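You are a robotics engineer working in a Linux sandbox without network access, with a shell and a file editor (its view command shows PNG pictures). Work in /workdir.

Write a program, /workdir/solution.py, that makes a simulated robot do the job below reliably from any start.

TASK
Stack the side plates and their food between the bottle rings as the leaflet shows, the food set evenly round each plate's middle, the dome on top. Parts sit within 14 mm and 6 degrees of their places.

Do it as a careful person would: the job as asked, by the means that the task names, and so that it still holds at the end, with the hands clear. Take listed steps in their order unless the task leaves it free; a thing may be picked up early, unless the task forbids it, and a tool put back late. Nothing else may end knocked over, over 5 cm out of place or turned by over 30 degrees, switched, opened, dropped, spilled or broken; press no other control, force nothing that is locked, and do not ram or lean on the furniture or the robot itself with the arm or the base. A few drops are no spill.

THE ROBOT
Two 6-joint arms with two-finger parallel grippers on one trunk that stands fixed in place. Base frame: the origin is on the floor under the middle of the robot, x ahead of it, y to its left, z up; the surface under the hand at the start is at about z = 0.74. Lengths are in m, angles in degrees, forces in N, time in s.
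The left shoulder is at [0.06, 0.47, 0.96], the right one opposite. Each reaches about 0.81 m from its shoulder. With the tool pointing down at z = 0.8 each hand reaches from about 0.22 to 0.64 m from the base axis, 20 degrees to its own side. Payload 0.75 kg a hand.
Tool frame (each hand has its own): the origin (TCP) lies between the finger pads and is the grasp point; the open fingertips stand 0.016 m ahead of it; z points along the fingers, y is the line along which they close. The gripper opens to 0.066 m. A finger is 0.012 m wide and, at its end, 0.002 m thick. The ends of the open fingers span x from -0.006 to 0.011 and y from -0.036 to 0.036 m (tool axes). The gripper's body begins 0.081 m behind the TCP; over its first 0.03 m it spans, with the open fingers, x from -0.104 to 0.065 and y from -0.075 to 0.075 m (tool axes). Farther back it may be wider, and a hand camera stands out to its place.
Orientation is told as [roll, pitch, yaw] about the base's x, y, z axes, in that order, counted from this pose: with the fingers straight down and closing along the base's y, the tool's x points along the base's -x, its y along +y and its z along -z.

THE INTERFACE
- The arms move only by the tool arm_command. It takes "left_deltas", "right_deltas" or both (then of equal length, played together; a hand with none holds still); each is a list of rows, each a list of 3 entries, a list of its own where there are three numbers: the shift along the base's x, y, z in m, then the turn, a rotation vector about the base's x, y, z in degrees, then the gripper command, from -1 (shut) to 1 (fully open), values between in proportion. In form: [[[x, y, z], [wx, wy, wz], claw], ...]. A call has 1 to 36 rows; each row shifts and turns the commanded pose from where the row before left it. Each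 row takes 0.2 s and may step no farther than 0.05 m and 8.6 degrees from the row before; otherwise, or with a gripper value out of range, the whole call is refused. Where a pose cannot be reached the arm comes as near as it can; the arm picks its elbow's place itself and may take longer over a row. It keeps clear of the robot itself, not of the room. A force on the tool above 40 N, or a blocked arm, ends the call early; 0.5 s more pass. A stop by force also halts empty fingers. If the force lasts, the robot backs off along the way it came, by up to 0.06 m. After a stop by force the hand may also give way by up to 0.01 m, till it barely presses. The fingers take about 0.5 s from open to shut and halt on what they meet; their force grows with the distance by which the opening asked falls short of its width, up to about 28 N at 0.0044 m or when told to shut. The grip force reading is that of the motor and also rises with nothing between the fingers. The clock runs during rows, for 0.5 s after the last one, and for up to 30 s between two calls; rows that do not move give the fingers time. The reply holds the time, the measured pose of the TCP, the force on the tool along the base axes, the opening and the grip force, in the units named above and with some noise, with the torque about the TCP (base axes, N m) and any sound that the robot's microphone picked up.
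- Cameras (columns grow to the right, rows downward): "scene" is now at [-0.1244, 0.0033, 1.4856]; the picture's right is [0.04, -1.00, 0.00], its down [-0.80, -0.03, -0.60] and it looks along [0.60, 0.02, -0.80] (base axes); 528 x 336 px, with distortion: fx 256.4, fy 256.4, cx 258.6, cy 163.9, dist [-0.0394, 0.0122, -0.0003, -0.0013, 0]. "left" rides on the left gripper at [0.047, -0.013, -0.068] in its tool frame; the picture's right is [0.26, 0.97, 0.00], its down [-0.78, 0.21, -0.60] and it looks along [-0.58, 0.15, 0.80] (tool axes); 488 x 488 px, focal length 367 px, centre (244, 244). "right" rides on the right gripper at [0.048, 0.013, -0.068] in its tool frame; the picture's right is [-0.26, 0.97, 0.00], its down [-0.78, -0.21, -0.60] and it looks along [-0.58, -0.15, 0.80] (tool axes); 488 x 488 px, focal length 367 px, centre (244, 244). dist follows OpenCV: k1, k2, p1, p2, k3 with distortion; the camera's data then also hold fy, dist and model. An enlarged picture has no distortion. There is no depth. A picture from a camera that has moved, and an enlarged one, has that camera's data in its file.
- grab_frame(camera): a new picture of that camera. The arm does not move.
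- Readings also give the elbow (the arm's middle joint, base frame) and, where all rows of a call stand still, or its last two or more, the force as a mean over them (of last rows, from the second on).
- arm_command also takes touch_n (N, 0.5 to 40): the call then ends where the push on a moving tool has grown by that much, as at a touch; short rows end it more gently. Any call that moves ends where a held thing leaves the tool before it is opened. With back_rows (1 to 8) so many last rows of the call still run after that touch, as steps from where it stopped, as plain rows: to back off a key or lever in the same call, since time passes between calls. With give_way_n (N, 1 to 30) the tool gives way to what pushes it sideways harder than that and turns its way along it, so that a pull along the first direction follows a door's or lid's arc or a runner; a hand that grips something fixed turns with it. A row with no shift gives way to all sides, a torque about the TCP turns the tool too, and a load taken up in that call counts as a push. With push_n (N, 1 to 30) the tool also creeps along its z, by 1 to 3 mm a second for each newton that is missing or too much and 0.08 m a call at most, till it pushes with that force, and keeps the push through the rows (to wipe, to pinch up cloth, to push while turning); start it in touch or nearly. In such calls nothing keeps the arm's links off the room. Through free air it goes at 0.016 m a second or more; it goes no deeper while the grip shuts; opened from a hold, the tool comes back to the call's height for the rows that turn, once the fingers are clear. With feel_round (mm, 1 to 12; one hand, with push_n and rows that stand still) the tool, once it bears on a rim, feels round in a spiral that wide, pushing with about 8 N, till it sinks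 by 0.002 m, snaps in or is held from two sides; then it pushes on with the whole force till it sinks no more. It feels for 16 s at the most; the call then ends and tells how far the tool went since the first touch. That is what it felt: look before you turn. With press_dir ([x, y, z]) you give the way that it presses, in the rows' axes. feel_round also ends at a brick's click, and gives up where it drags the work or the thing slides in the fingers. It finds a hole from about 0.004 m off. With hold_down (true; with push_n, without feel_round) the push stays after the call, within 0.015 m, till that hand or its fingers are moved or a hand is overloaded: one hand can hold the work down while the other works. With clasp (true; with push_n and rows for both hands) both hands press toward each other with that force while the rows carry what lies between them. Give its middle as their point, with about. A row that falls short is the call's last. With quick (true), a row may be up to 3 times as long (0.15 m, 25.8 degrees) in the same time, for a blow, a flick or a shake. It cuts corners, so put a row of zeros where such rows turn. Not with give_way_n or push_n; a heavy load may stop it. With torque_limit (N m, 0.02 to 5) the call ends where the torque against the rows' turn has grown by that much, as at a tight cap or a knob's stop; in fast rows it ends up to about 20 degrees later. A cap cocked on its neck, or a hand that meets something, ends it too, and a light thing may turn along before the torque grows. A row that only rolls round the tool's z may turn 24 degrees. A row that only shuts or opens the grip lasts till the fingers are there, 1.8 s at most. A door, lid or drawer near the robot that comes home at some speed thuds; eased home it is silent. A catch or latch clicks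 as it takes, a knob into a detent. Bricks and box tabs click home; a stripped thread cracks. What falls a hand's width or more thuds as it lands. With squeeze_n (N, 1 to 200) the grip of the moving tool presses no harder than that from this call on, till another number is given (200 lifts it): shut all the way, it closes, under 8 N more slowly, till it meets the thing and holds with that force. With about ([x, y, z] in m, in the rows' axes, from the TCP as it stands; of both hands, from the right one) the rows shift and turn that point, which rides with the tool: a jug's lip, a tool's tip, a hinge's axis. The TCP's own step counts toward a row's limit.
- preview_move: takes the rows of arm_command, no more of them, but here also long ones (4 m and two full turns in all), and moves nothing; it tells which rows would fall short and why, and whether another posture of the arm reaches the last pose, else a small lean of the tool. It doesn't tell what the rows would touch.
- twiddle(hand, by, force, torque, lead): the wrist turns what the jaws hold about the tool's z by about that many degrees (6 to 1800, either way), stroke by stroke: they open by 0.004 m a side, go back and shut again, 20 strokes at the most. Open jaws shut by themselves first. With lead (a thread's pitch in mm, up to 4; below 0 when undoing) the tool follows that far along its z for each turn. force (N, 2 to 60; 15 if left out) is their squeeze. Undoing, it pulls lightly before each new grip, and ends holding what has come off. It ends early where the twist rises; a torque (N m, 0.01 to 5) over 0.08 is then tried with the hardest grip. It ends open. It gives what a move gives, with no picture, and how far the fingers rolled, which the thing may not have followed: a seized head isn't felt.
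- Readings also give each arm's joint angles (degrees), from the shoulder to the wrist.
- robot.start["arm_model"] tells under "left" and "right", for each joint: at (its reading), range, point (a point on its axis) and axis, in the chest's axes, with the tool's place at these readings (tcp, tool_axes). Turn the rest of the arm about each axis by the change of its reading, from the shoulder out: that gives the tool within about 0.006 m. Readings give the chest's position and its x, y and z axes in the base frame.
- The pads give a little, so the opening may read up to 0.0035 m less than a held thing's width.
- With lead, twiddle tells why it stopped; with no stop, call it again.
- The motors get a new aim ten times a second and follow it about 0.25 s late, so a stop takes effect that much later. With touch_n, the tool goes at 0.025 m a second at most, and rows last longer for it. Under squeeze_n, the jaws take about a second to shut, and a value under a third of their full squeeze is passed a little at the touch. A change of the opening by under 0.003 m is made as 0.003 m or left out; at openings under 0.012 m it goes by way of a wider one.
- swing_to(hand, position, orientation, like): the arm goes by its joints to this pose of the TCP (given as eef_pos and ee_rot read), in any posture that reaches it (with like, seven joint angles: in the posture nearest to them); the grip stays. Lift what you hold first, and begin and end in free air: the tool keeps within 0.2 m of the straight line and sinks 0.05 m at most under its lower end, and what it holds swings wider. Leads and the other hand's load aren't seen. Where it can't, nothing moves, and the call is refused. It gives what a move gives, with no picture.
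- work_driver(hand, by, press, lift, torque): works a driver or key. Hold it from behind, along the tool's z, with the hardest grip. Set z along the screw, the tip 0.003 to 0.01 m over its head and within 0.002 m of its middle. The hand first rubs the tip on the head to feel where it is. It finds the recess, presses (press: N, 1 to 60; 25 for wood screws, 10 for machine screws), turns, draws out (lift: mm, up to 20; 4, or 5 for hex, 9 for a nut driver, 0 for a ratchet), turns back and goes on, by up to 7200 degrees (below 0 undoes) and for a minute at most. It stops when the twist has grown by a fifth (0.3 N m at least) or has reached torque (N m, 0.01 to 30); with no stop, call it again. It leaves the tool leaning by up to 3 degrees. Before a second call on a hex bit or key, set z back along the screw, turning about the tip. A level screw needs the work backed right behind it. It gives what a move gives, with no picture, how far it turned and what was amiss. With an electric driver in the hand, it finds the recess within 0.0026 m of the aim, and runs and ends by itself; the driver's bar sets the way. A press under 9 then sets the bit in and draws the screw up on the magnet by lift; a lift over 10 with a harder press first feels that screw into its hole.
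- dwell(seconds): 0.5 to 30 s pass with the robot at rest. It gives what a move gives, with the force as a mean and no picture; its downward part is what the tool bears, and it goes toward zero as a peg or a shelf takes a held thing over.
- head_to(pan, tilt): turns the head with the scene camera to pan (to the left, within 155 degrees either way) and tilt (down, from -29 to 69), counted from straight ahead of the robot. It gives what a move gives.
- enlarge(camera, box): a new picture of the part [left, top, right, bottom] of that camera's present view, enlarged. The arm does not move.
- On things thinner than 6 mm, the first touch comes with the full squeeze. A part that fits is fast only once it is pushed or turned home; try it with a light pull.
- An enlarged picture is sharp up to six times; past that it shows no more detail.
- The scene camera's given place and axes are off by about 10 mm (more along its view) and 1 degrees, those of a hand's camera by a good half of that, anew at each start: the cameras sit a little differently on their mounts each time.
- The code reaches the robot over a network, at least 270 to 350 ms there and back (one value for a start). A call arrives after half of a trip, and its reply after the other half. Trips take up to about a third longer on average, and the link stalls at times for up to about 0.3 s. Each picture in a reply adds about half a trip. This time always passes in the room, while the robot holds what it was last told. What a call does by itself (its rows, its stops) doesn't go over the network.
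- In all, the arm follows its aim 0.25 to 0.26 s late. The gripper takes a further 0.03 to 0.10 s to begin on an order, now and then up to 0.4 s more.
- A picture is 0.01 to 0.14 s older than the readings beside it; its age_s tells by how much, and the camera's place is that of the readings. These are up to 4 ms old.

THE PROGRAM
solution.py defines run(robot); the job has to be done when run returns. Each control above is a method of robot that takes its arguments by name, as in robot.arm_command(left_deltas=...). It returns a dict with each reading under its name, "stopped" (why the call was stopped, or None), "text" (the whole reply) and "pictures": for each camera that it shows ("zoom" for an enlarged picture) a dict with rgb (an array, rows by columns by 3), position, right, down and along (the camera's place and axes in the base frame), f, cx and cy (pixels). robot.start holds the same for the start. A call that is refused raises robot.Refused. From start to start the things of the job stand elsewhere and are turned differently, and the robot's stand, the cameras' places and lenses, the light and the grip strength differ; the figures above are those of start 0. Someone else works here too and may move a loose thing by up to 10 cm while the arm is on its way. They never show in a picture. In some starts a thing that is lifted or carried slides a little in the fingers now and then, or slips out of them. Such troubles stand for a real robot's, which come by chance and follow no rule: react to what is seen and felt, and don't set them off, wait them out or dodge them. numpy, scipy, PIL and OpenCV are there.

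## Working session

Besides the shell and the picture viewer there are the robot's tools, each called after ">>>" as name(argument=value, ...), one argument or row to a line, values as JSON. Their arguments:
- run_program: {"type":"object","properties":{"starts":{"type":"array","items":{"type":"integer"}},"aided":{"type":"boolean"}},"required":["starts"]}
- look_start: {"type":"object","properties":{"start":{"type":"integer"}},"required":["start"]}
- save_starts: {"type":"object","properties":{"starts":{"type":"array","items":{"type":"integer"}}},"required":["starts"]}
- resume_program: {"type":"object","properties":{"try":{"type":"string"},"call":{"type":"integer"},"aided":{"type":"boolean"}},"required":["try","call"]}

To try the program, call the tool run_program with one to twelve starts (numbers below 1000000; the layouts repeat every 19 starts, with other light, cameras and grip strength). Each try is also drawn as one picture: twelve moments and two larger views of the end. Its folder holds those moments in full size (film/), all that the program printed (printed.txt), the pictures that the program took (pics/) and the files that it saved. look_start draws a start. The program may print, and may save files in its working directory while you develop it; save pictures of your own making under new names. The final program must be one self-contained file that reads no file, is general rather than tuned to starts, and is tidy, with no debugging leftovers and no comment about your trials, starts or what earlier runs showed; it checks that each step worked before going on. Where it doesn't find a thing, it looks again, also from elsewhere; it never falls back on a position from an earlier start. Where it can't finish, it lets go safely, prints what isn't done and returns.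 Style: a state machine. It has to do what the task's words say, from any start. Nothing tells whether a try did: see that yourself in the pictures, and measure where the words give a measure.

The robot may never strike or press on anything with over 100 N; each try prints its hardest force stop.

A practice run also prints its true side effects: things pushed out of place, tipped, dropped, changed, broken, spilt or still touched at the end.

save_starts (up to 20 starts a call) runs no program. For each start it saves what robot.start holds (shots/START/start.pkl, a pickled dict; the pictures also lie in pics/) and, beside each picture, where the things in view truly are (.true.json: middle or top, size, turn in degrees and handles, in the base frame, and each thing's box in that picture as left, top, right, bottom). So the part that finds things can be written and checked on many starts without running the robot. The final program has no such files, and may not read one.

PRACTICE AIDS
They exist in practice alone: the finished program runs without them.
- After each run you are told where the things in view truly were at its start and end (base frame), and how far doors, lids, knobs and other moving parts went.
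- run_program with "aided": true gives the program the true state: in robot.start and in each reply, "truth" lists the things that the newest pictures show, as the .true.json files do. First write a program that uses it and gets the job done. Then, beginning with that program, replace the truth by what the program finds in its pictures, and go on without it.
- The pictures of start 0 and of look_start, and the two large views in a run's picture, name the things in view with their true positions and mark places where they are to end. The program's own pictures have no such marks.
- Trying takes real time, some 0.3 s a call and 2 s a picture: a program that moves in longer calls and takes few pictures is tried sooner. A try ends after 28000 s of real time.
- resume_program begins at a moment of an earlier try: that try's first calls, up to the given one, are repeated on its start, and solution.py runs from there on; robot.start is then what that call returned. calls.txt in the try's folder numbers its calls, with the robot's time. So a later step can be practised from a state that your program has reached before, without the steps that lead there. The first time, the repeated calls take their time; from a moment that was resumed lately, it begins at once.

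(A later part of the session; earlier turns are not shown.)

```bash
cd /workdir && cat src/p6* src/p7*
```

```text
# ---------------------------------------------------------------- moving and looking

class Mishap(Exception):
    """A step did not go as planned; the message says how."""


ROWS_PER_CALL = 36
BRISK, STEADY, SLOW = 0.028, 0.018, 0.008
PLAY_REVERSAL = 0.3 * DEG
HAND_SKIN = np.vstack([loft([block[0] * [1, 0.02, 1]] + block, 10 * MM) for block in GRIPPER_BODY])
FINGER_SKIN = np.vstack([loft(FINGERTIP, 3 * MM), loft(FINGER_ROOT, 7 * MM)])


def tool_skin(opening):
    return np.vstack([HAND_SKIN] + both_fingers(FINGER_SKIN, opening))


def raised(tools, height):
    tools = tools.copy()
    tools[..., 2, 3] += height
    return tools


def backed(tool, length):
    return tool @ pose(-length * Z)


def within_limits(joints):
    return ((joints > JOINT_LOW - 3 * DEG) & (joints < JOINT_HIGH + 3 * DEG)).all(-1)


def line(start, end):
    twist = twist_between(start, end)
    return np.array([nudged(start, share * twist) for share in np.linspace(0, 1, 9)])


def in_reach(arm, tools):
    """The tool poses, drawn toward the shoulder as far as the arm needs to reach them."""
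    wrist = tools[:, :3, 3] - WRIST_TO_TCP * tools[:, :3, 2] - arm.shoulder
    most = np.sqrt(np.maximum(0.599 ** 2 - wrist[:, 2] ** 2, 0.01))
    excess = np.maximum(np.linalg.norm(wrist[:, :2], axis=1) - most, 0)
    tools = tools.copy()
    tools[:, :2, 3] -= unit(wrist[:, :2]) * excess[:, None]
    return tools


def swing(arm, goal, bulge):
    """Tool poses from here to the goal, round the shoulder, tipping the tool no more than needed."""
    start, share = arm.tool, np.linspace(0, 1, 41)
    change = arm.joints_for(goal) - arm.joints
    spin = change[0] - change[5]
    whole = goal[:3, :3] @ start[:3, :3].T
    spin += wrapped(np.arctan2(whole[1, 0] - whole[0, 1], whole[0, 0] + whole[1, 1]) - spin)
    tip = Rotation.from_matrix(rotation(-spin * Z) @ whole).as_rotvec()
    wrists = np.array([backed(tool, WRIST_TO_TCP)[:3, 3] - arm.shoulder for tool in (start, goal)])
    radius, bearing, height = (np.interp(share, [0, 1], ends) for ends in (
        np.hypot(wrists[:, 0], wrists[:, 1]), np.arctan2(wrists[:, 1], wrists[:, 0]), wrists[:, 2]))
    radius += bulge * np.sin(np.pi * share)
    wrists = arm.shoulder + np.c_[radius * np.cos(bearing), radius * np.sin(bearing), height]
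    return np.array([backed(pose(wrist, rotation(s * spin * Z) @ rotation(s * tip) @ start[:3, :3]),
                            -WRIST_TO_TCP) for wrist, s in zip(wrists, share)])


def route(arm, goal, ground, skin, margins=(24 * MM, 12 * MM, 4 * MM)):
    """A low path to the goal on which these points of the tool's frame clear the ground."""
    for margin in margins:
        options = []
        for bulge in (0, -0.06, 0.06, -0.13):
            level = swing(arm, goal, bulge)
            run = np.r_[0, np.cumsum(np.linalg.norm(np.diff(level[:, :3, 3], axis=0), axis=1) + 2 * MM)]
            tools, lift = in_reach(arm, level), np.zeros(len(level))
            for _ in range(3):
                need = lift + max(margin, 15 * MM) - ground.gap(apply(tools, skin), margin)
                lift = np.maximum(lift, (need - 0.8 * np.abs(run[:, None] - run)).max(1))
                tools = in_reach(arm, raised(level, np.minimum(lift, 0.3)))
            path = np.vstack([line(arm.tool, tools[0]), tools, line(tools[-1], goal)])
            joints = arm.joints_for(path)
            if (lift.max() < 0.3 and within_limits(joints[9:]).all()
                    and np.abs(np.diff(joints, axis=0)).max() < 30 * DEG):
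                options.append((lift.mean() + 0.2 * abs(bulge), path))
        if options:
            return min(options, key=lambda option: option[0])[1]
    raise Mishap(f'the {arm.name} hand has no clear path')


class Body:
    """The robot's controls, in terms of true poses."""

    def __init__(self, robot):
        self.robot = robot
        self.head = Head()
        self.arms = [Arm('left', 1), Arm('right', -1)]
        self.overview = None
        self.calibrated = False
        self.read(robot.start)
        for arm in self.arms:
            arm.aim = arm.reading(arm.joints)
            arm.mount = inverse(arm.aim) @ camera_pose(robot.start['pictures'][arm.name])

    def read(self, reply):
        for arm in self.arms:
            axes = Rotation.from_euler('xyz', reply[arm.name + '_ee_rot'], degrees=True)
            rounded = np.delete(reply[arm.name + '_joint angles'], 2) * DEG
            arm.joints = rounded * [-arm.side, 1, 1, -arm.side, 1, -arm.side]
            arm.refine(pose(reply[arm.name + '_eef_pos'], axes.as_matrix() @ DOWN))
            arm.opening = reply[arm.name + '_width']
        return reply

    def send(self, arm, aims, **options):
        """Commands these poses row by row, and then a row of rest."""
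        rows = []
        for aim in aims:
            twist = twist_between(arm.aim, aim)
            count = 1 + int(max(np.linalg.norm(twist[:3]) / 0.045, np.linalg.norm(twist[3:]) / (8 * DEG)))
            rows += [[(twist[:3] / count).tolist(), (twist[3:] / count / DEG).tolist(), arm.claw]] * count
            arm.aim = aim
        rows.append([[0, 0, 0], [0, 0, 0], arm.claw])
        for part in np.array_split(np.arange(len(rows)), -(-len(rows) // ROWS_PER_CALL)):
            deltas = {arm.name + '_deltas': [rows[index] for index in part]}
            reply = self.read(self.robot.arm_command(**deltas, **options))
            if reply['stopped']:
                arm.aim, arm.play, arm.in_step = arm.reading(arm.joints), np.zeros(6), False
                raise Mishap(reply['stopped'])

    def take_step(self, arm):
        """Sets the commanded pose outright: the rows only tell how it changes. For free air."""
        joints = arm.joints * [-arm.side, 1, 1, -arm.side, 1, -arm.side]
        arm.aim, arm.play, arm.sag = arm.reading(arm.joints), np.zeros(6), np.zeros(6)
        angles = Rotation.from_matrix(arm.aim[:3, :3] @ DOWN).as_euler('xyz', degrees=True)
        self.read(self.robot.swing_to(hand=arm.name, position=arm.aim[:3, 3].tolist(),
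                                      orientation=angles.tolist(),
                                      like=np.insert(joints / DEG, 2, 0).tolist()))
        arm.in_step = True

    def follow(self, arm, tools, pace, free=True):
        """Moves through true tool poses, making up for the joints' play and sag.

        `pace` is the longest step of a row. The sag is learnt anew from moves that end `free`.
        """
        path = np.vstack([arm.joints, arm.joints_for(tools)[1:]])
        if not np.isfinite(path).all():
            raise Mishap(f'a pose is out of the {arm.name} hand\'s reach')
        steps = np.maximum(np.linalg.norm(np.diff(tools[:, :3, 3], axis=0), axis=1) / pace,
                           np.abs(np.diff(path, axis=0)).max(1) / (4 * pace))
        run = np.r_[0, np.cumsum(steps + 1e-6)]
        share = np.linspace(0, 1, int(1.5 * run[-1]) + 2)
        path = np.column_stack([np.interp(share ** 2 * (3 - 2 * share) * run[-1], run, joint)
                                for joint in path.T])
        commands = []
        for before, joints in zip(path[:-1], path[1:]):
            arm.play = np.clip(arm.play + 2 * (joints - before) / PLAY_REVERSAL, -1, 1)
            commands.append(joints + arm.sag + arm.play * JOINT_PLAY)
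        self.send(arm, [arm.reading(joints) for joints in commands])
        if free:
            arm.sag = np.clip(arm.sag + path[-1] - arm.joints, -4 * DEG, 4 * DEG)

    def slide(self, arm, goal, pace=SLOW, free=True):
        self.follow(arm, line(arm.tool, goal), pace, free)

    def travel(self, arm, goal, ground, load=np.zeros((0, 3)), pace=BRISK, **options):
        """Goes to a pose over the ground; `load` holds the points of a thing in the tool's frame."""
        skin = np.vstack([tool_skin(arm.opening), load])
        self.follow(arm, route(arm, goal, ground, skin, **options), pace)

    def settle(self, arm, goal, tolerance=1.2 * MM):
        """Closes in on a pose in free air; gives the distance that is left."""
        for attempt in range(6):
            error = twist_between(arm.tool, goal)
            left = max(np.linalg.norm(error[:3]), 0.1 * np.linalg.norm(error[3:]))
            if left < tolerance * (1 + attempt / 5) or attempt == 5:
                return left
            self.slide(arm, goal)

    def grip(self, arm, opening, **options):
        arm.claw = float(np.clip(2 * opening / FULL_OPENING - 1, -1, 1))
        self.send(arm, [arm.aim], **options)

    def hide_arms(self, view, margin):
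        for arm in self.arms:
            for block in arm.blocks()[4:8] if arm is view.rig else arm.blocks():
                view.cover(view.clear, block, 0, margin)
        return view

    def hand_view(self, arm, margin=3):
        picture = self.robot.grab_frame(camera=arm.name)['pictures'][arm.name]
        arm.refine(camera_pose(picture) @ inverse(arm.mount))
        return self.hide_arms(View(picture, arm, arm.joints), margin)

    def enlarged(self, box):
        reply = self.robot.enlarge(camera='scene', box=[int(edge) for edge in box])
        return reply['pictures']['zoom']

    def face_table(self, pan, tilt_down):
        """Turns the head, and takes a picture of all that it sees."""
        self.robot.head_to(pan=pan, tilt=tilt_down)
        rows, columns = self.robot.start['pictures']['scene']['rgb'].shape[:2]
        self.overview = self.enlarged([0, 0, columns, rows])

    def scene_picture(self, points):
        """An enlarged picture of the scene camera round these points."""
        whole = View(self.overview, self.head)
        size = np.array(whole.clear.shape[::-1])
        pixels = whole.project(points)
        low, high = pixels.min(0).clip(0, size), pixels.max(0).clip(0, size)
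        half = min(0.5, max(1 / 12, ((high - low + 16) / size).max() / 2)) * size
        middle = np.clip((low + high) / 2, half, size - half)
        return self.enlarged(np.r_[middle - half, middle + half])

    def scene_view(self, points):
        return self.hide_arms(View(self.scene_picture(points), self.head), 3)


# ---------------------------------------------------------------- calibration

LANDMARKS = PLATES + [RING, DOME]
VIEW_SLACK = np.r_[[0.5 * MM] * 3, [0.07 * DEG] * 3]
ROUGH_SLACK = np.r_[[2 * MM] * 3, [0.3 * DEG] * 3]


def looking_at(arm, point, distance_off, axes):
    """The tool pose with these axes at which the hand's camera looks at the point."""
    return pose(point - axes @ (arm.mount @ [0, 0, distance_off, 1])[:3], axes)


def lookouts(arm, points, ground, count):
    """Safe tool poses, at assorted turns and leans, that each look at one of these points."""
    draw = np.random.default_rng(count)
    tools = np.array([
        looking_at(arm, points[draw.integers(len(points))], draw.uniform(0.24, 0.4),
                   rotation(np.r_[draw.uniform(-30, 30, 2), 0] * DEG)
                   @ rotation(draw.uniform(-np.pi, np.pi) * Z) @ DOWN) for _ in range(count)])
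    joints = arm.joints_for(tools)
    room = np.minimum(joints - JOINT_LOW, JOINT_HIGH - joints).min(1)
    tools = tools[(room > 10 * DEG) & (tools[:, 0, 3] > 0.25) & (tools[:, 1, 3] * arm.side > -0.1)]
    return tools[ground.gap(apply(tools, tool_skin(FULL_OPENING)[::3]), 0.07) > 0.06]


def telling_poses(arm, tools, count):
    """Of these poses, those that together tell most about the arm, in an order of short moves."""
    joints = arm.joints_for(tools)
    gains = []
    for angles in joints:
        slope = arm.slope(angles, arm.mount)
        camera = (arm.tool_at(angles) @ arm.mount)[:3, 3]
        slope = np.linalg.solve(twist_about(camera), slope) / VIEW_SLACK[:, None]
        gains.append(slope.T @ slope)
    known, chosen = np.diag(Arm.SPREAD ** -2.0), []
    for _ in range(min(count, len(tools))):
        worth = np.linalg.slogdet(known + np.array(gains))[1]
        worth[chosen] = -np.inf
        chosen.append(worth.argmax())
        known = known + gains[chosen[-1]]
    return tools[sorted(chosen, key=lambda index: joints[index, 5] - joints[index, 0])]


def align(view, things, reach):
    """Finds a hand camera's pose from the things in its picture; gives those that fit there."""
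    near = [thing for thing in things if view.sees(thing.skin()[::20]).mean() > 0.15]
    if not near:
        return []
    axes = view.camera[:3, :3].T
    shifts = square_grid(reach, 2.5 * MM, axes[0], axes[1])
    guesses = []
    for roll, ahead in itertools.product(span(6 * DEG, 2 * DEG), (-0.015, 0, 0.015)):
        view.offset = np.r_[ahead * axes[2], roll * axes[2]]
        view.refresh()
        scores = sweep(view, [(thing.shape, thing.pose) for thing in near], shifts, 5 * MM)
        guesses.append((scores.max(), view.offset - np.r_[shifts[scores.argmax()], 0, 0, 0]))
    view.offset = max(guesses, key=lambda guess: guess[0])[1]
    view.refresh()
    adjust([(view, thing) for thing in near], {view: np.r_[[0.03] * 3, [0.1] * 3]}, 6 * MM)
    return [thing for thing in near if agreement([view], thing)[0] > 0.45]


def finger_view(arm, views):
    """A view in the tool's frame, in which only the open fingers stay dark."""
    view = copy.copy(views[0])
    view.rgb = np.percentile([other.rgb for other in views], 75, axis=0).astype(np.uint8)
    view.clear = np.ones_like(view.clear)
    view.told, view.joints, view.offset, view.cache = arm.mount, None, np.zeros(6), {}
    view.refresh()
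    return view


def calibrate_arm(body, arm, things, ground):
    """Looks at the large things from many sides; gives the (view, thing) pairs that fit."""
    landmarks = [thing for thing in things if thing.shape in LANDMARKS]
    tools = lookouts(arm, [thing.centre for thing in landmarks], ground, 2500)
    pairs, views = [], []
    for tool in telling_poses(arm, tools, 10):
        body.travel(arm, tool, ground, margins=(0.06, 0.04))
        view = body.hand_view(arm, 12)
        seen = align(view, landmarks, 0.09 if len(views) < 3 else 0.04)
        if seen:
            views.append(view)
            pairs += [(view, thing) for thing in seen]
            adjust(pairs, {arm: Arm.SPREAD, **dict.fromkeys(views, 2 * ROUGH_SLACK)}, 3 * MM)
        view.cache.clear()
    pairs = [(view, thing) for view, thing in pairs if agreement([view], thing)[0] > 0.45]
    if len({view for view, _ in pairs}) < 6:
        arm.offset = np.zeros(18)
        raise Mishap(f'too few pictures of the {arm.name} hand fit the things on the table')
    fingers, tips = finger_view(arm, views), Thing(FINGERS, np.eye(4))
    adjust([(fingers, tips)], {fingers: np.r_[[6 * MM] * 3, [0.2 * DEG] * 3]}, 8 * MM)
    return pairs + [(fingers, tips)]


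def adjust_all(body, pairs):
    """Fits both arms, the scene camera and the things to all the pictures at once."""
    rigs = {body.head: Head.SPREAD, **dict.fromkeys(body.arms, Arm.SPREAD)}
    things = {thing: LEVEL for _, thing in pairs if thing.shape is not FINGERS}
    views = [view for view, _ in pairs if view.rig is not body.head]
    for slack, widest in ((ROUGH_SLACK, 4 * MM), (VIEW_SLACK, 2 * MM)):
        adjust(pairs, {**rigs, **things, **dict.fromkeys(views, slack)}, widest)
```

```bash
cd /workdir && cat src/p8* src/dev.py
```

```text
# ---------------------------------------------------------------- planning grasps

PAD = np.array([2.6, 0, 7.7]) * MM
LEANS = (0, 12, -12, 23, -23, 33, -33)
PICK_SPARES = {16 * MM: 0.0, 10 * MM: 1.0}
RELEASE_SPARES = {12 * MM: 0.0, 8 * MM: 0.3, 5 * MM: 1.0}
RELAY_COST = 2.5
SEATED = np.r_[0.4 * MM, 0.3 * MM, 0.3 * MM, 0.2 * DEG, 0.5 * DEG, 0.4 * DEG]
SLIDING = np.r_[2 * MM, 0.3 * MM, 2 * MM, 0.2 * DEG, 4 * DEG, 0.6 * DEG]


class Handling:
    """How a kind of thing is held: tool poses in its frame, and the turns that leave it alike.

    A grip is (fingertips' middle in mm, yaw of the closing line from y, roll, width in mm, cost).
    """

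    def __init__(self, grips, squeeze, pace, turns, rolls=(0,), leans=LEANS):
        holds, widths, costs = [], [], []
        for (tips, yaw, roll, width, cost), lean, flip in itertools.product(grips, leans, (0, np.pi)):
            lean *= DEG
            upright = pose(np.array(tips) * MM, rotation(yaw * DEG * Z) @ DOWN) @ turn(roll * DEG * X)
            pad = backed(upright, 8 * MM * np.cos(lean) + 6 * MM * abs(np.sin(lean)))
            holds.append(pad @ turn(lean * Y) @ turn(flip * Z) @ pose(-PAD))
            widths.append(width * MM)
            costs.append(cost + (lean / (30 * DEG)) ** 2)
        self.holds, self.widths, self.costs = np.array(holds), np.array(widths), np.array(costs)
        self.squeeze, self.pace = squeeze, pace
        alike = list(itertools.product(np.arange(turns) * 2 * np.pi / turns, np.array(rolls) * DEG))
        self.alike = np.array([turn(yaw * Z) @ turn(roll * X) for yaw, roll in alike])
        self.alike_costs = np.array([(roll / (30 * DEG)) ** 2 for _, roll in alike])


HANDLING = {
    **dict.fromkeys(PLATES, Handling([((0, 88.5, -1.5), 0, 25, 4, 0)], 200, STEADY, 36, leans=(0,))),
    RING: Handling([((0, 64.3, 6), 0, 0, 2, 0)], 200, BRISK, 4),
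    DOME: Handling([((0, 0, 37), yaw, 0, 41, 0) for yaw in range(0, 90, 15)], 14, STEADY, 4),
    APPLE: Handling([((0, -0.5, -9), 0, 6, 28, 0)], 6, BRISK, 1),
    BROWNIE: Handling([((0, 0, z), yaw, 0, width, cost) for yaw, width in ((90, 45), (0, 34))
                       for z, cost in ((-6, 0), (0, 1))], 3.5, BRISK, 2),
    PEPPER: Handling([((6, 0, z), 0, 0, 27, cost) for z, cost in ((-6.5, 0), (-2.5, 1.5))],
                     6, BRISK, 1, rolls=(0, 15, -15, 30, -30)),
}


@dataclass
class Transfer:
    """One thing's way from where it lies to a goal, in one hand."""
    cost: float
    arm: Arm
    thing: Thing
    start: np.ndarray
    hold: np.ndarray
    width: float
    opening: float
    goal: np.ndarray
    rescues: int = 0

    def is_held(self):
        return 0.6 * self.width - 0.3 * MM < self.arm.opening < self.width + 7 * MM

    def load(self):
        """Points of the held thing in the tool's frame."""
        return apply(inverse(self.hold), self.thing.shape.skin[::3])


def fit_in_hand(shape, tool, hold, squash, views):
    """The pose of a held thing: near that of its hold, unless it has plainly slid in the fingers.

    `squash` is the share of its width that the thing keeps in the grip.
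    """
    pad, gripped = tool @ pose(PAD), pose(-PAD) @ inverse(hold)
    squeezed = inverse(gripped) @ np.diag([1, squash, 1, 1]) @ gripped
    best = fitted(shape, pad @ gripped @ squeezed, views, SEATED, 4 * MM, pad)
    bar = best.score + 0.1
    for along, down, swing in itertools.product((0, -0.008, 0.008), (0, 0.008), (0, -15, 15)):
        if bar < 0.9:
            start = pad @ pose(along * X + down * Z) @ turn(swing * DEG * Y) @ gripped @ squeezed
            fit = fitted(shape, start, views, SLIDING, 5 * MM, pad)
            if fit.score > max(bar, SURE.get(shape, 0.55)):
                best, bar = fit, fit.score
    return best.pose @ inverse(squeezed)


def strain(arm, tools):
    """How awkward each tool pose, and the way off it, is for the arm; infinite out of reach."""
    cost = (np.arccos(np.clip(-tools[:, 2, 2], -1, 1)) / (30 * DEG)) ** 2
    for poses in (tools, raised(tools, 0.04), backed(tools, 0.05)):
        joints = arm.joints_for(poses)
        room = np.minimum(joints - JOINT_LOW, JOINT_HIGH - joints)
        cost += np.where(room > 0, np.exp(-np.abs(room) / (8 * DEG)), np.inf).sum(1)
    return cost


def crowding(tools, openings, ground):
    """How closely the hand is hemmed in at each pose and opening; infinite where it collides."""
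    hand = apply(tools, HAND_SKIN)
    outward = tools[:, None, :3, 1] * openings[:, None, None] / 2
    fingers = np.hstack([apply(tools, FINGER_SKIN * [1, side, 1]) + side * outward for side in (1, -1)])
    cost = np.zeros(len(tools))
    for margin, price in ((0, np.inf), (2 * MM, 3.0), (4 * MM, 1.0), (8 * MM, 0.4)):
        gap = np.minimum(ground.gap(fingers, margin), ground.gap(hand, 12 * MM + 3 * margin) - 5 * MM)
        cost[gap < 0] += price
    return cost


def rate_holds(arm, shape, frame, ground, spares, holds=None, widths=None):
    """For each hold on a thing at this pose: its least cost, the thing's pose and the opening."""
    handling = HANDLING[shape]
    if holds is None:
        holds, widths = handling.holds, handling.widths
    frames = frame @ handling.alike
    tools = (frames[:, None] @ holds).reshape(-1, 4, 4)
    cost = strain(arm, tools) + np.repeat(handling.alike_costs, len(holds))
    cost += 0.1 * np.nan_to_num(np.abs(arm.joints_for(tools) - arm.joints).max(1))
    openings = np.minimum(np.add.outer(list(spares), np.tile(widths, len(frames))), FULL_OPENING)
    cost = np.add.outer(list(spares.values()), cost)
    for row, opening in zip(cost, openings):
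        reached = np.isfinite(row)
        row[reached] += crowding(tools[reached], opening[reached], ground)
    cost, openings = cost.reshape(-1, len(holds)), openings.reshape(-1, len(holds))
    best, each = cost.argmin(0), np.arange(len(holds))
    return cost[best, each], frames[best % len(frames)], openings[best, each]


def plan_transfer(arm, thing, goal, ground, picks=None):
    """The best way for this arm to take the thing straight to the goal."""
    handling = HANDLING[thing.shape]
    cost, starts, openings = picks or rate_holds(arm, thing.shape, thing.pose, ground, PICK_SPARES)
    cost = cost + handling.costs + rate_holds(arm, thing.shape, goal, ground, RELEASE_SPARES)[0]
    best = cost.argmin()
    return Transfer(cost[best], arm, thing, starts[best], handling.holds[best],
                    handling.widths[best], openings[best], goal)


def room_on_table(ground):
    """For each cell of the map, how far the bare table reaches round it."""
    bare = (np.abs(ground.grown[0] - TABLE_Z) < MM).astype(np.uint8)
    near_edge = cv2.dilate((ground.grown[0] == FLOOR).astype(np.uint8), np.ones((35, 35), np.uint8))
    return cv2.distanceTransform(bare & (1 - near_edge), cv2.DIST_L2, 5) * CELL


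def free_spots(shape, ground, site, shoulders, count):
    """Poses on the bare table, clear of the stack's site, that are near to these shoulders."""
    places = cell_centres()[::4, ::4]
    room = room_on_table(ground)[::4, ::4] - shape.radius
    room = np.minimum(room, np.linalg.norm(places - site, axis=-1) - 0.13 - shape.radius)
    cost = 0.7 * np.maximum(0.035 - room, 0) + np.max(
        [np.abs(np.linalg.norm(places - shoulder[:2], axis=-1) - 0.45) for shoulder in shoulders], 0)
    cost[room < 8 * MM] = np.inf
    spots = []
    while len(spots) < count and np.isfinite(cost.min()):
        spots.append(places[np.unravel_index(cost.argmin(), cost.shape)])
        cost[np.linalg.norm(places - spots[-1], axis=-1) < 0.04] = np.inf
    return [level_pose(shape, spot, yaw, TABLE_Z) for spot in spots
            for yaw in turns_of(shape, 45 * DEG if shape in FOOD else 30 * DEG)]


def plan_move(arms, thing, goal, ground, site):
    """The best first transfer toward the goal: straight, or by way of a free spot on the table.

    Without a goal the thing is only set aside.
    """
    shape = thing.shape
    picks = {arm: rate_holds(arm, shape, thing.pose, ground, PICK_SPARES) for arm in arms}
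    plans = []
    if goal is not None:
        plans = [plan_transfer(arm, thing, goal, ground, picks[arm]) for arm in arms]
        ends = {arm: HANDLING[shape].costs + rate_holds(arm, shape, goal, ground, RELEASE_SPARES)[0]
                for arm in arms}
    for first, second in itertools.product(arms, arms):
        last_leg = 0 if goal is None else RELAY_COST + ends[second].min()
        least = (picks[first][0] + HANDLING[shape].costs).min() + last_leg
        if least >= min([plan.cost for plan in plans] + [np.inf]) or goal is None and first is not second:
            continue
        for spot in free_spots(shape, ground, site, [first.shoulder, second.shoulder], 6):
            plans.append(plan_transfer(first, thing, spot, ground, picks[first]))
            if goal is not None and np.isfinite(plans[-1].cost):
                onward = rate_holds(second, shape, spot, ground, PICK_SPARES)[0] + ends[second]
                plans[-1].cost += RELAY_COST + onward.min()
    return min((plan for plan in plans if np.isfinite(plan.cost)), key=lambda plan: plan.cost,
               default=None)


def choose_site(arms, things, table):
    """Where to build: well within one arm's reach, with room all round, and near the food."""
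    places = cell_centres()[::4, ::4]
    others = [thing for thing in things if thing.shape is not NAVY]
    food = np.array([thing.centre[:2] for thing in things if thing.shape in FOOD])
    room = room_on_table(table.bearing(others))[::4, ::4] - NAVY.radius
    wall = cv2.distanceTransform((table.grown[0] < WALL).astype(np.uint8), cv2.DIST_L2, 5)[::4, ::4] * CELL
    to_food = np.linalg.norm(places[..., None, :] - food, axis=-1)
    reach = np.min([np.linalg.norm(places - arm.shoulder[:2], axis=-1) for arm in arms], 0)
    cost = (to_food.mean(-1) + (np.maximum(0.06 - room, 0) / 0.04) ** 2
            + (np.maximum(0.19 - wall, 0) / 0.05) ** 2
            + (np.maximum(0.23 - to_food.min(-1), 0) / 0.05) ** 2
            + (np.maximum(np.abs(reach - 0.44) - 0.04, 0) / 0.05) ** 2)
    cost[(room < 8 * MM) | (reach > 0.56)] = np.inf
    if not np.isfinite(cost.min()):
        return next(thing.centre[:2] for thing in things if thing.shape is NAVY)
    return places[np.unravel_index(cost.argmin(), cost.shape)]


# ================================================================ DEV OVERLAY (not part of the program)
import pickle,time as _time,traceback,zlib
np.set_printoptions(precision=1,suppress=True,linewidth=200)
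_NAMES={'navy':NAVY,'pale blue':BLUE,'patterned':PATTERNED,'ring':RING,'dome':DOME,'apple':APPLE,'brownie':BROWNIE,'pepper':PEPPER,'board':BOARD}
def _shape(name):
    for k,v in _NAMES.items():
        if k in name: return v
class _Log:
    def __init__(s,r): s.r=r; s.start=r.start; s.Refused=r.Refused; s.replies=[s.strip(r.start,'start',{})]; s.truth=r.start.get('truth') or []; s.last=r.start
    def strip(s,rep,name,kw):
        d={k:v for k,v in rep.items() if k not in('pictures','arm_model')}; d['call']=name; d['kw']=kw
        d['pictures']={c:{k:v for k,v in p.items() if k!='rgb'} for c,p in (rep.get('pictures') or {}).items()}
        return d
    def __getattr__(s,name):
        def f(**kw):
            rep=getattr(s.r,name)(**kw); s.replies.append(s.strip(rep,name,kw))
            for p in (rep.get('pictures') or {}).values(): p['n']=len(s.replies)
            if rep.get('truth'): s.truth=rep['truth']
            if 'time' in rep and 'left_width' in rep: s.last=rep
            return rep
        return f
def _err(log,t):
    c=[u for u in log.truth if _shape(u['name']) is t.shape]
    if not c: return t.shape.name[:4]+' -'
    u=min(c,key=lambda u:np.linalg.norm(u['centre']-t.centre)); e=(t.centre-u['centre'])/MM
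    y=wrapped(heading(t.pose)-u['yaw']*DEG,2*np.pi/t.shape.symmetry)/DEG if t.shape.symmetry else 0
    return '%s(%.0f %.0f %.0f y%.0f t%.0f/%d)'%(t.shape.name[:4],*e,y,tilt(t.pose)/DEG,u['tilt'])
def _snap(j,name,tables):
    b=j.body; T=j.scene.things; m=j.move; tb=j.scene.table
    if tb is not None and id(tb) not in tables: tables[id(tb)]=zlib.compress(tb.grown[0].tobytes()); j.keep.append(tb)
    return copy.deepcopy(dict(state=name,call=len(b.robot.replies),arms=[vars(a) for a in b.arms],head=b.head.offset,calibrated=b.calibrated,
        overview=b.overview and b.overview['n'],things=[(t.shape.name,t.pose) for t in T],table=tb and id(tb),site=j.site,holding=j.holding,
        places=[(p.tries,p.filled) for p in j.places],truth=b.robot.truth,
        move=m and {**vars(m),'arm':b.arms.index(m.arm),'thing':T.index(m.thing) if m.thing in T else (m.thing.shape.name,m.thing.pose)}))
_fitted=fitted; _SC=[]
def run(robot):
    log=_Log(robot); j=Job(log); j.keep=[]; snaps=[]; tables={}; t0=_time.time()
    def save(): pickle.dump(dict(replies=log.replies,snaps=snaps,tables=tables),open('log.pkl','wb'))
    def wrap(name):
        f=getattr(j,name)
        def g():
            snaps.append(_snap(j,name,tables)); k=len(snaps)-1; n0=len(log.replies); c0=_time.process_time(); m0=j.move
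            try: return f()
            finally:
                m=j.move or m0; s='%3d c%-3d %-8s'%(k,n0-1,name)
                if name in('calibrate','survey','search'):
                    E=[_err(log,t) for t in j.scene.things]; s+=' n=%d '%len(E)+' '.join(e for e in E if name=='calibrate' or '-'==e[-1] and 0 or e[-1]!='-' and max(abs(float(x.lstrip('y'))) for x in e.split('(')[1].split()[:4])>3)
                    if name=='calibrate':
                        for a in j.body.arms: s+='\n   %s %s'%(a.name,a.offset/np.r_[[DEG]*6,[MM]*3,[DEG]*3,[MM]*3,[DEG]*3])
                        s+='\n   head %s'%(j.body.head.offset/np.r_[[MM]*3,[DEG]*3])
                elif name=='decide':
                    if j.move: s+=' %s %s cost %.1f w%.0f/%.0f to %s'%(m.arm.name,m.thing.shape.name,m.cost,m.width/MM,m.opening/MM,(m.goal[:3,3]*100).round(1))
                elif m:
                    s+=' %s open %.1f'%(_err(log,m.thing),m.arm.opening/MM)
                    if name in('set_down','check'):
                        s+=' goal-err '+_err(log,Thing(m.thing.shape,m.goal))
                    if name in('grip','set_down','lift','carry'): s+=' F%s'%np.array(log.last[m.arm.name+'_ft_force']).round()
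                print(s,'[%.0fs]'%(_time.process_time()-c0),flush=True)
                if name in('survey','calibrate','recover'): save()
        setattr(j,name,g)
    for st in State:
        if st is not State.DONE: wrap(st.name.lower())
    try: j.run()
    except Exception: traceback.print_exc()
    save(); print('moves',j.moves,'mishaps',j.mishaps,'calls',len(log.replies),'sim',log.last.get('time'),'real %.0f'%(_time.time()-t0))
```

```bash
cd /workdir && cat src/p9*
```

```text
# ---------------------------------------------------------------- the job

RING_HEIGHT = 0.06
STOREY = PLATE_FLOOR + RING_HEIGHT
PLACE_TOLERANCE, TURN_TOLERANCE = 14 * MM, 6 * DEG
MOST_MOVES, MOST_TRIES, MOST_SEARCHES, MOST_MISHAPS = 70, 12, 4, 25
HOVER = 0.05
DROPS = {0: 0.0, 2 * MM: 2.0, 4 * MM: 5.0, 7 * MM: 9.0}


@dataclass(eq=False)
class Place:
    """A place in the leaflet's stack: `radius` and `bearing` count from its plate's middle."""
    shape: Shape
    storey: int
    radius: float = 0.0
    bearing: float = 0.0
    yaw: float = 0.0
    tries: int = 0
    filled: bool = False

    def goal(self, middle):
        support = TABLE_Z + self.storey * STOREY + PLATE_FLOOR * (self.shape not in PLATES)
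        spot = middle[:2] + self.radius * np.array([np.cos(self.bearing), np.sin(self.bearing)])
        return level_pose(self.shape, spot, self.yaw, support)

    def misfit(self, thing, goal):
        """How far a thing is off this place, as a share of what the task allows."""
        off = distance(thing, Thing(self.shape, goal)) / PLACE_TOLERANCE
        turned = tilt(thing.pose) if self.shape is not PEPPER else 0
        if self.shape.symmetry:
            period = 2 * np.pi / self.shape.symmetry
            turned = np.hypot(turned, wrapped(heading(thing.pose) - self.yaw, period))
        return off / 2 if self.shape is NAVY and not turned else max(off, turned / TURN_TOLERANCE)

    def allowance(self):
        """The misfit that is let pass: little at first, more where setting it right fails."""
        return 0.9 if self.filled else min(0.4 + 0.1 * self.tries, 0.85)


def leaflet():
    def round_the_middle(shape, storey, radius, bearings, yaw):
        return [Place(shape, storey, radius, bearing * DEG, (bearing + yaw) * DEG)
                for bearing in bearings]

    return [Place(NAVY, 0), *round_the_middle(APPLE, 0, 0.030, (330, 90, 210), 90), Place(RING, 0),
            Place(BLUE, 1), *round_the_middle(BROWNIE, 1, 0.023, (0, 180), 90), Place(RING, 1),
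            Place(PATTERNED, 2), *round_the_middle(PEPPER, 2, 0.021, (0, 180), -90), Place(DOME, 2)]


class State(enum.Enum):
    START = enum.auto()
    CALIBRATE = enum.auto()
    SURVEY = enum.auto()
    DECIDE = enum.auto()
    SEARCH = enum.auto()
    APPROACH = enum.auto()
    GRIP = enum.auto()
    LIFT = enum.auto()
    CARRY = enum.auto()
    SET_DOWN = enum.auto()
    CHECK = enum.auto()
    RECOVER = enum.auto()
    FINISH = enum.auto()
    DONE = enum.auto()


class Job:
    """The state machine. Each state is the method of its name, and gives the next state."""

    def __init__(self, robot):
        self.body = Body(robot)
        self.scene = Scene()
        self.places = leaflet()
        self.site = None
        self.move = None
        self.holding = False
        self.moves = self.searches = self.mishaps = 0
        self.trouble = None

    def run(self):
        state = State.START
        while state is not State.DONE:
            try:
                state = getattr(self, state.name.lower())()
            except (Mishap, self.body.robot.Refused) as mishap:
                print(f'{state.name.lower()}: {mishap}')
                self.mishaps += 1
                self.trouble = mishap
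                state = State.DONE if state is State.FINISH else State.RECOVER

    # ---- shared steps

    def ground(self):
        if self.scene.table is None:
            return Ground(np.full(MAP_SHAPE, TABLE_Z + 0.11, np.float32))
        return self.scene.ground(self.move.thing if self.holding else None)

    def park(self):
        for arm in self.body.arms:
            rest = pose([0.29, 0.36 * arm.side, 1.16], DOWN)
            if np.abs(twist_between(arm.tool, rest) / np.r_[[0.04] * 3, [0.3] * 3]).max() > 1:
                self.body.travel(arm, rest, self.ground(), margins=(0.05, 0.024, 0.012, 0.004))
            if arm.claw < 1:
                self.body.grip(arm, FULL_OPENING)

    def table_view(self):
        tiles = [square_grid(0.25, 0.25, 1.15 * X, 0.9 * Y) + [0.53, y, TABLE_Z]
                 for y in (0.52, -0.52, 0)]
        if self.site is not None:
            tiles.append(circle(0.1, TABLE_Z) + np.r_[self.site, 0])
            tiles[-1][::2, 2] += 2.5 * STOREY
        pictures = [self.body.overview] + [self.body.scene_picture(tile) for tile in tiles]
        return self.body.hide_arms(top_view(pictures, self.body.head), 4)

    def first_look(self):
        """Forgets all, and finds the table and the things anew."""
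        view = self.table_view()
        self.scene = Scene()
        self.scene.table = map_table(view)
        self.scene.discover(view)
        self.scene.table = map_table(view, self.scene.things)
        return view

    def close_views(self, frame):
        """Views of the moved thing at this pose, from its hand's camera and from the head."""
        points = apply(frame, self.move.thing.shape.skin[::9])
        return [self.body.hand_view(self.move.arm), self.body.scene_view(points)]

    def measure_hold(self):
        """Checks that the thing is still in the hand, and finds how it lies there."""
        move, shape = self.move, self.move.thing.shape
        views = self.close_views(move.arm.tool @ inverse(move.hold))
        if not move.is_held():
            raise Mishap(f'the {shape.name} is no longer between the fingers')
        squash = move.arm.opening + MM / 2 if shape is BROWNIE else move.width
        move.thing.place(fit_in_hand(shape, move.arm.tool, move.hold, squash / move.width, views))
        move.hold = inverse(move.thing.pose) @ move.arm.tool

    def release_plan(self, goal):
        """The cost, tool pose and opening with which the thing, as it is held, is let go there."""
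        move, ground, plans = self.move, self.ground(), []
        for drop, price in DROPS.items():
            cost, frames, openings = rate_holds(move.arm, move.thing.shape, raised(goal, drop), ground,
                                                RELEASE_SPARES, move.hold[None], [move.width])
            plans.append((cost[0] + price, frames[0] @ move.hold, openings[0]))
        return min(plans, key=lambda plan: plan[0])

    # ---- states

    def start(self):
        self.park()
        self.body.face_table(0, 48)
        return State.CALIBRATE

    def calibrate(self):
        view = self.first_look()
        landmarks = [thing for thing in self.scene.things if thing.shape in LANDMARKS]
        if len(landmarks) < 3:
            raise Mishap('too few things show on the table')
        for thing in landmarks:
            thing.place(level_pose(thing.shape, thing.centre, heading(thing.pose), TABLE_Z))
        pairs = [(view, thing) for thing in landmarks]
        adjust(pairs, {self.body.head: Head.SPREAD, **dict.fromkeys(landmarks, LEVEL)}, 8 * MM)
        for arm in self.body.arms:
            pairs += calibrate_arm(self.body, arm, landmarks, self.ground())
            self.park()
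        adjust_all(self.body, pairs)
        self.body.calibrated = True
        self.first_look()
        return State.DECIDE

    def survey(self):
        self.park()
        self.scene.update(self.table_view())
        return State.DECIDE

    def next_place(self):
        """The first place that is not filled, its goal pose, and the things set before it."""
        stacked, middle = [], self.site
        for place in self.places:
            goal = place.goal(self.site if place.shape in PLATES else middle)
            fitting = [thing for thing in self.scene.of(place.shape) if thing not in stacked
                       and place.misfit(thing, goal) < place.allowance()]
            place.filled = bool(fitting)
            if not fitting:
                return place, goal, stacked
            stacked.append(fitting[0])
            if place.shape in PLATES:
                middle = fitting[0].centre
            if place.shape is NAVY:
                self.site = middle[:2]
        return None, None, stacked

    def decide(self):
        scene, arms = self.scene, self.body.arms
        self.move = None
        if any(scene.missing(shape) for shape in STOCK if shape is not BOARD):
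            return State.SEARCH
        if not self.places[0].filled:
            self.site = choose_site(arms, scene.things, scene.table)
        place, goal, stacked = self.next_place()
        if place is None:
            return State.FINISH
        if self.moves == MOST_MOVES or place.tries == MOST_TRIES:
            self.trouble = f'the {place.shape.name} does not stay in its place'
            return State.FINISH
        loose = [thing for thing in scene.things if thing not in stacked + scene.of(BOARD)]
        strays = [thing for thing in loose if thing.centre[2] - thing.shape.rest > TABLE_Z + 3 * MM
                  and np.linalg.norm(thing.centre[:2] - self.site) < NAVY.radius]
        strays.sort(key=lambda thing: (-thing.skin()[:, 2].max().round(2),
                                       -distance(thing, Thing(place.shape, goal))))
        wanted = [thing for thing in loose if thing.shape is place.shape]
        in_the_way = sorted((thing for thing in loose if thing not in wanted),
                            key=lambda thing: min(distance(thing, other) for other in wanted))
        choices = [[(thing, goal) for thing in wanted], [(in_the_way[0], None)] if in_the_way else []]
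        if strays:
            choices = [[(strays[0], goal if strays[0] in wanted else None)]]
        for choice in choices:
            plans = [plan_move(arms, thing, target, scene.ground(thing), self.site)
                     for thing, target in choice]
            if any(plans):
                self.move = min(filter(None, plans), key=lambda plan: plan.cost)
                self.moves += 1
                place.tries += 1
                return State.APPROACH
        self.trouble = f'no hand can bring the {place.shape.name} to its place'
        return State.FINISH

    def search(self):
        """Looks for what is missing with the hands' cameras, and then again with the head's."""
        scene = self.scene
        self.searches += 1
        if self.searches > MOST_SEARCHES:
            names = [shape.name for shape in STOCK if scene.missing(shape)]
            self.trouble = 'not found: ' + ', '.join(names)
            return State.FINISH
        for arm in self.body.arms:
            for x, y in itertools.product((0.36, 0.58), (0.1, 0.35, 0.6)):
                tools = lookouts(arm, [np.array([x, y * arm.side, TABLE_Z])], self.ground(),
                                 200 + self.searches)
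                if len(tools) and any(scene.missing(shape) for shape in STOCK):
                    steepest = tools[(tools @ arm.mount)[:, 2, 2].argmin()]
                    self.body.travel(arm, steepest, self.ground(), margins=(0.06, 0.04))
                    scene.discover(self.body.hand_view(arm))
            self.park()
        scene.mirages.clear()
        return State.SURVEY

    def approach(self):
        """Hovers over the thing and looks, till it lies where the grasp was planned for."""
        body, scene, arm, thing = self.body, self.scene, self.move.arm, self.move.thing
        for _ in range(4):
            hover = backed(self.move.start @ self.move.hold, HOVER)
            body.travel(arm, hover, scene.ground())
            body.settle(arm, hover, 3 * MM)
            before = thing.pose
            if not scene.measure(thing, self.close_views(before)):
                scene.things.remove(thing)
                scene.mirages = [thing] if thing.shape in FOOD else []
                raise Mishap(f'the {thing.shape.name} is not where it was seen')
            change = twist_between(before, thing.pose)
            self.move.start = thing.pose @ inverse(before) @ self.move.start
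            if np.linalg.norm(change[:3]) < 4 * MM and np.linalg.norm(change[3:]) < 6 * DEG:
                return State.GRIP
            self.move = plan_transfer(arm, thing, self.move.goal, scene.ground(thing))
            if not np.isfinite(self.move.cost):
                break
        raise Mishap(f'there is no sure grasp on the {thing.shape.name}')

    def grip(self):
        body, move, arm = self.body, self.move, self.move.arm
        grasp = move.start @ move.hold
        body.grip(arm, move.opening)
        body.slide(arm, backed(grasp, 0.035))
        body.settle(arm, backed(grasp, 0.035), 2 * MM)
        body.slide(arm, grasp)
        if body.settle(arm, grasp) > 4 * MM:
            raise Mishap(f'the fingers do not get down round the {move.thing.shape.name}')
        move.hold = inverse(move.start) @ arm.tool
        body.grip(arm, 0, squeeze_n=HANDLING[move.thing.shape].squeeze)
        if not move.is_held():
            raise Mishap(f'the fingers did not close on the {move.thing.shape.name}')
        move.width = max(move.width, arm.opening)
        self.holding = True
        return State.LIFT

    def lift(self):
        arm = self.move.arm
        self.body.slide(arm, raised(arm.tool, 0.03))
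        self.measure_hold()
        return State.CARRY

    def carry(self):
        """Brings the thing over its goal, and looks there how it lies in the hand."""
        body, move, arm = self.body, self.move, self.move.arm
        for _ in range(4):
            cost, tool, _ = self.release_plan(move.goal)
            if not np.isfinite(cost):
                break
            hover = raised(tool, 0.035)
            body.travel(arm, hover, self.ground(), move.load(), HANDLING[move.thing.shape].pace)
            body.settle(arm, hover, 2.5 * MM)
            self.measure_hold()
            cost, corrected, _ = self.release_plan(move.goal)
            change = twist_between(tool, corrected)
            if np.isfinite(cost) and np.abs(change / np.r_[[6 * MM] * 3, [5 * DEG] * 3]).max() < 1:
                return State.SET_DOWN
        raise Mishap(f'the {move.thing.shape.name} cannot be set down as it is held')

    def set_down(self):
        body, move, arm = self.body, self.move, self.move.arm
        _, tool, opening = self.release_plan(move.goal)
        for height, tolerance in ((0.028, 2.5 * MM), (5 * MM, 1.2 * MM)):
            body.settle(arm, raised(tool, height), tolerance)
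        body.slide(arm, raised(tool, -1.5 * MM), free=False)
        body.grip(arm, opening)
        self.holding = False
        move.thing.place(arm.tool @ inverse(move.hold))
        body.slide(arm, backed(arm.tool, HOVER), free=False)
        return State.CHECK

    def check(self):
        """Measures where the thing, and all that lies by it, has come to rest."""
        move = self.move
        self.body.grip(move.arm, FULL_OPENING)
        views = self.close_views(move.thing.pose)
        for thing in self.scene.exposed():
            beside = distance(thing, move.thing) < 0.08 and agreement(views[:1], thing)[1] > 0.8
            if thing is move.thing or beside:
                self.scene.measure(thing, views)
        return State.SURVEY

    def recover(self):
        """Gets the hand clear; what it still holds goes down on the nearest free spot."""
        if self.mishaps > MOST_MISHAPS:
            return State.FINISH
        if self.holding:
            return self.rescue()
        self.let_go()
        return State.SURVEY if self.body.calibrated else State.START

    def rescue(self):
        move = self.move
        move.rescues += 1
        if move.rescues < 3:
            self.body.slide(move.arm, raised(move.arm.tool, 0.01), free=False)
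            self.measure_hold()
            spots = free_spots(move.thing.shape, self.ground(), self.site, [move.arm.shoulder], 6)
            move.goal = min(spots + [move.start], key=lambda spot: self.release_plan(spot)[0])
            return State.CARRY
        self.let_go()
        return State.SURVEY

    def let_go(self):
        """Opens the hand, as low down as it can be, and draws it back."""
        move, self.move = self.move, None
        if move is None:
            return
        arm = move.arm
        if self.holding:
            self.holding = False
            points = np.vstack([move.load(), tool_skin(arm.opening)])
            drop = self.scene.ground(move.thing).gap(apply(arm.tool, points), 2 * MM) - 3 * MM
            self.body.slide(arm, raised(arm.tool, -max(drop, 0)), free=False)
        self.body.grip(arm, max(arm.opening, move.width + 12 * MM))
        self.body.slide(arm, backed(arm.tool, HOVER), free=False)

    def finish(self):
        left = [place.shape.name for place in self.places if not place.filled]
        if left:
            print(f'Not done ({self.trouble}). Still to be stacked: {", ".join(left)}.')
        else:
            print('The stack is complete.')
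        self.let_go()
        self.park()
        return State.DONE


def run(robot):
    Job(robot).run()
```

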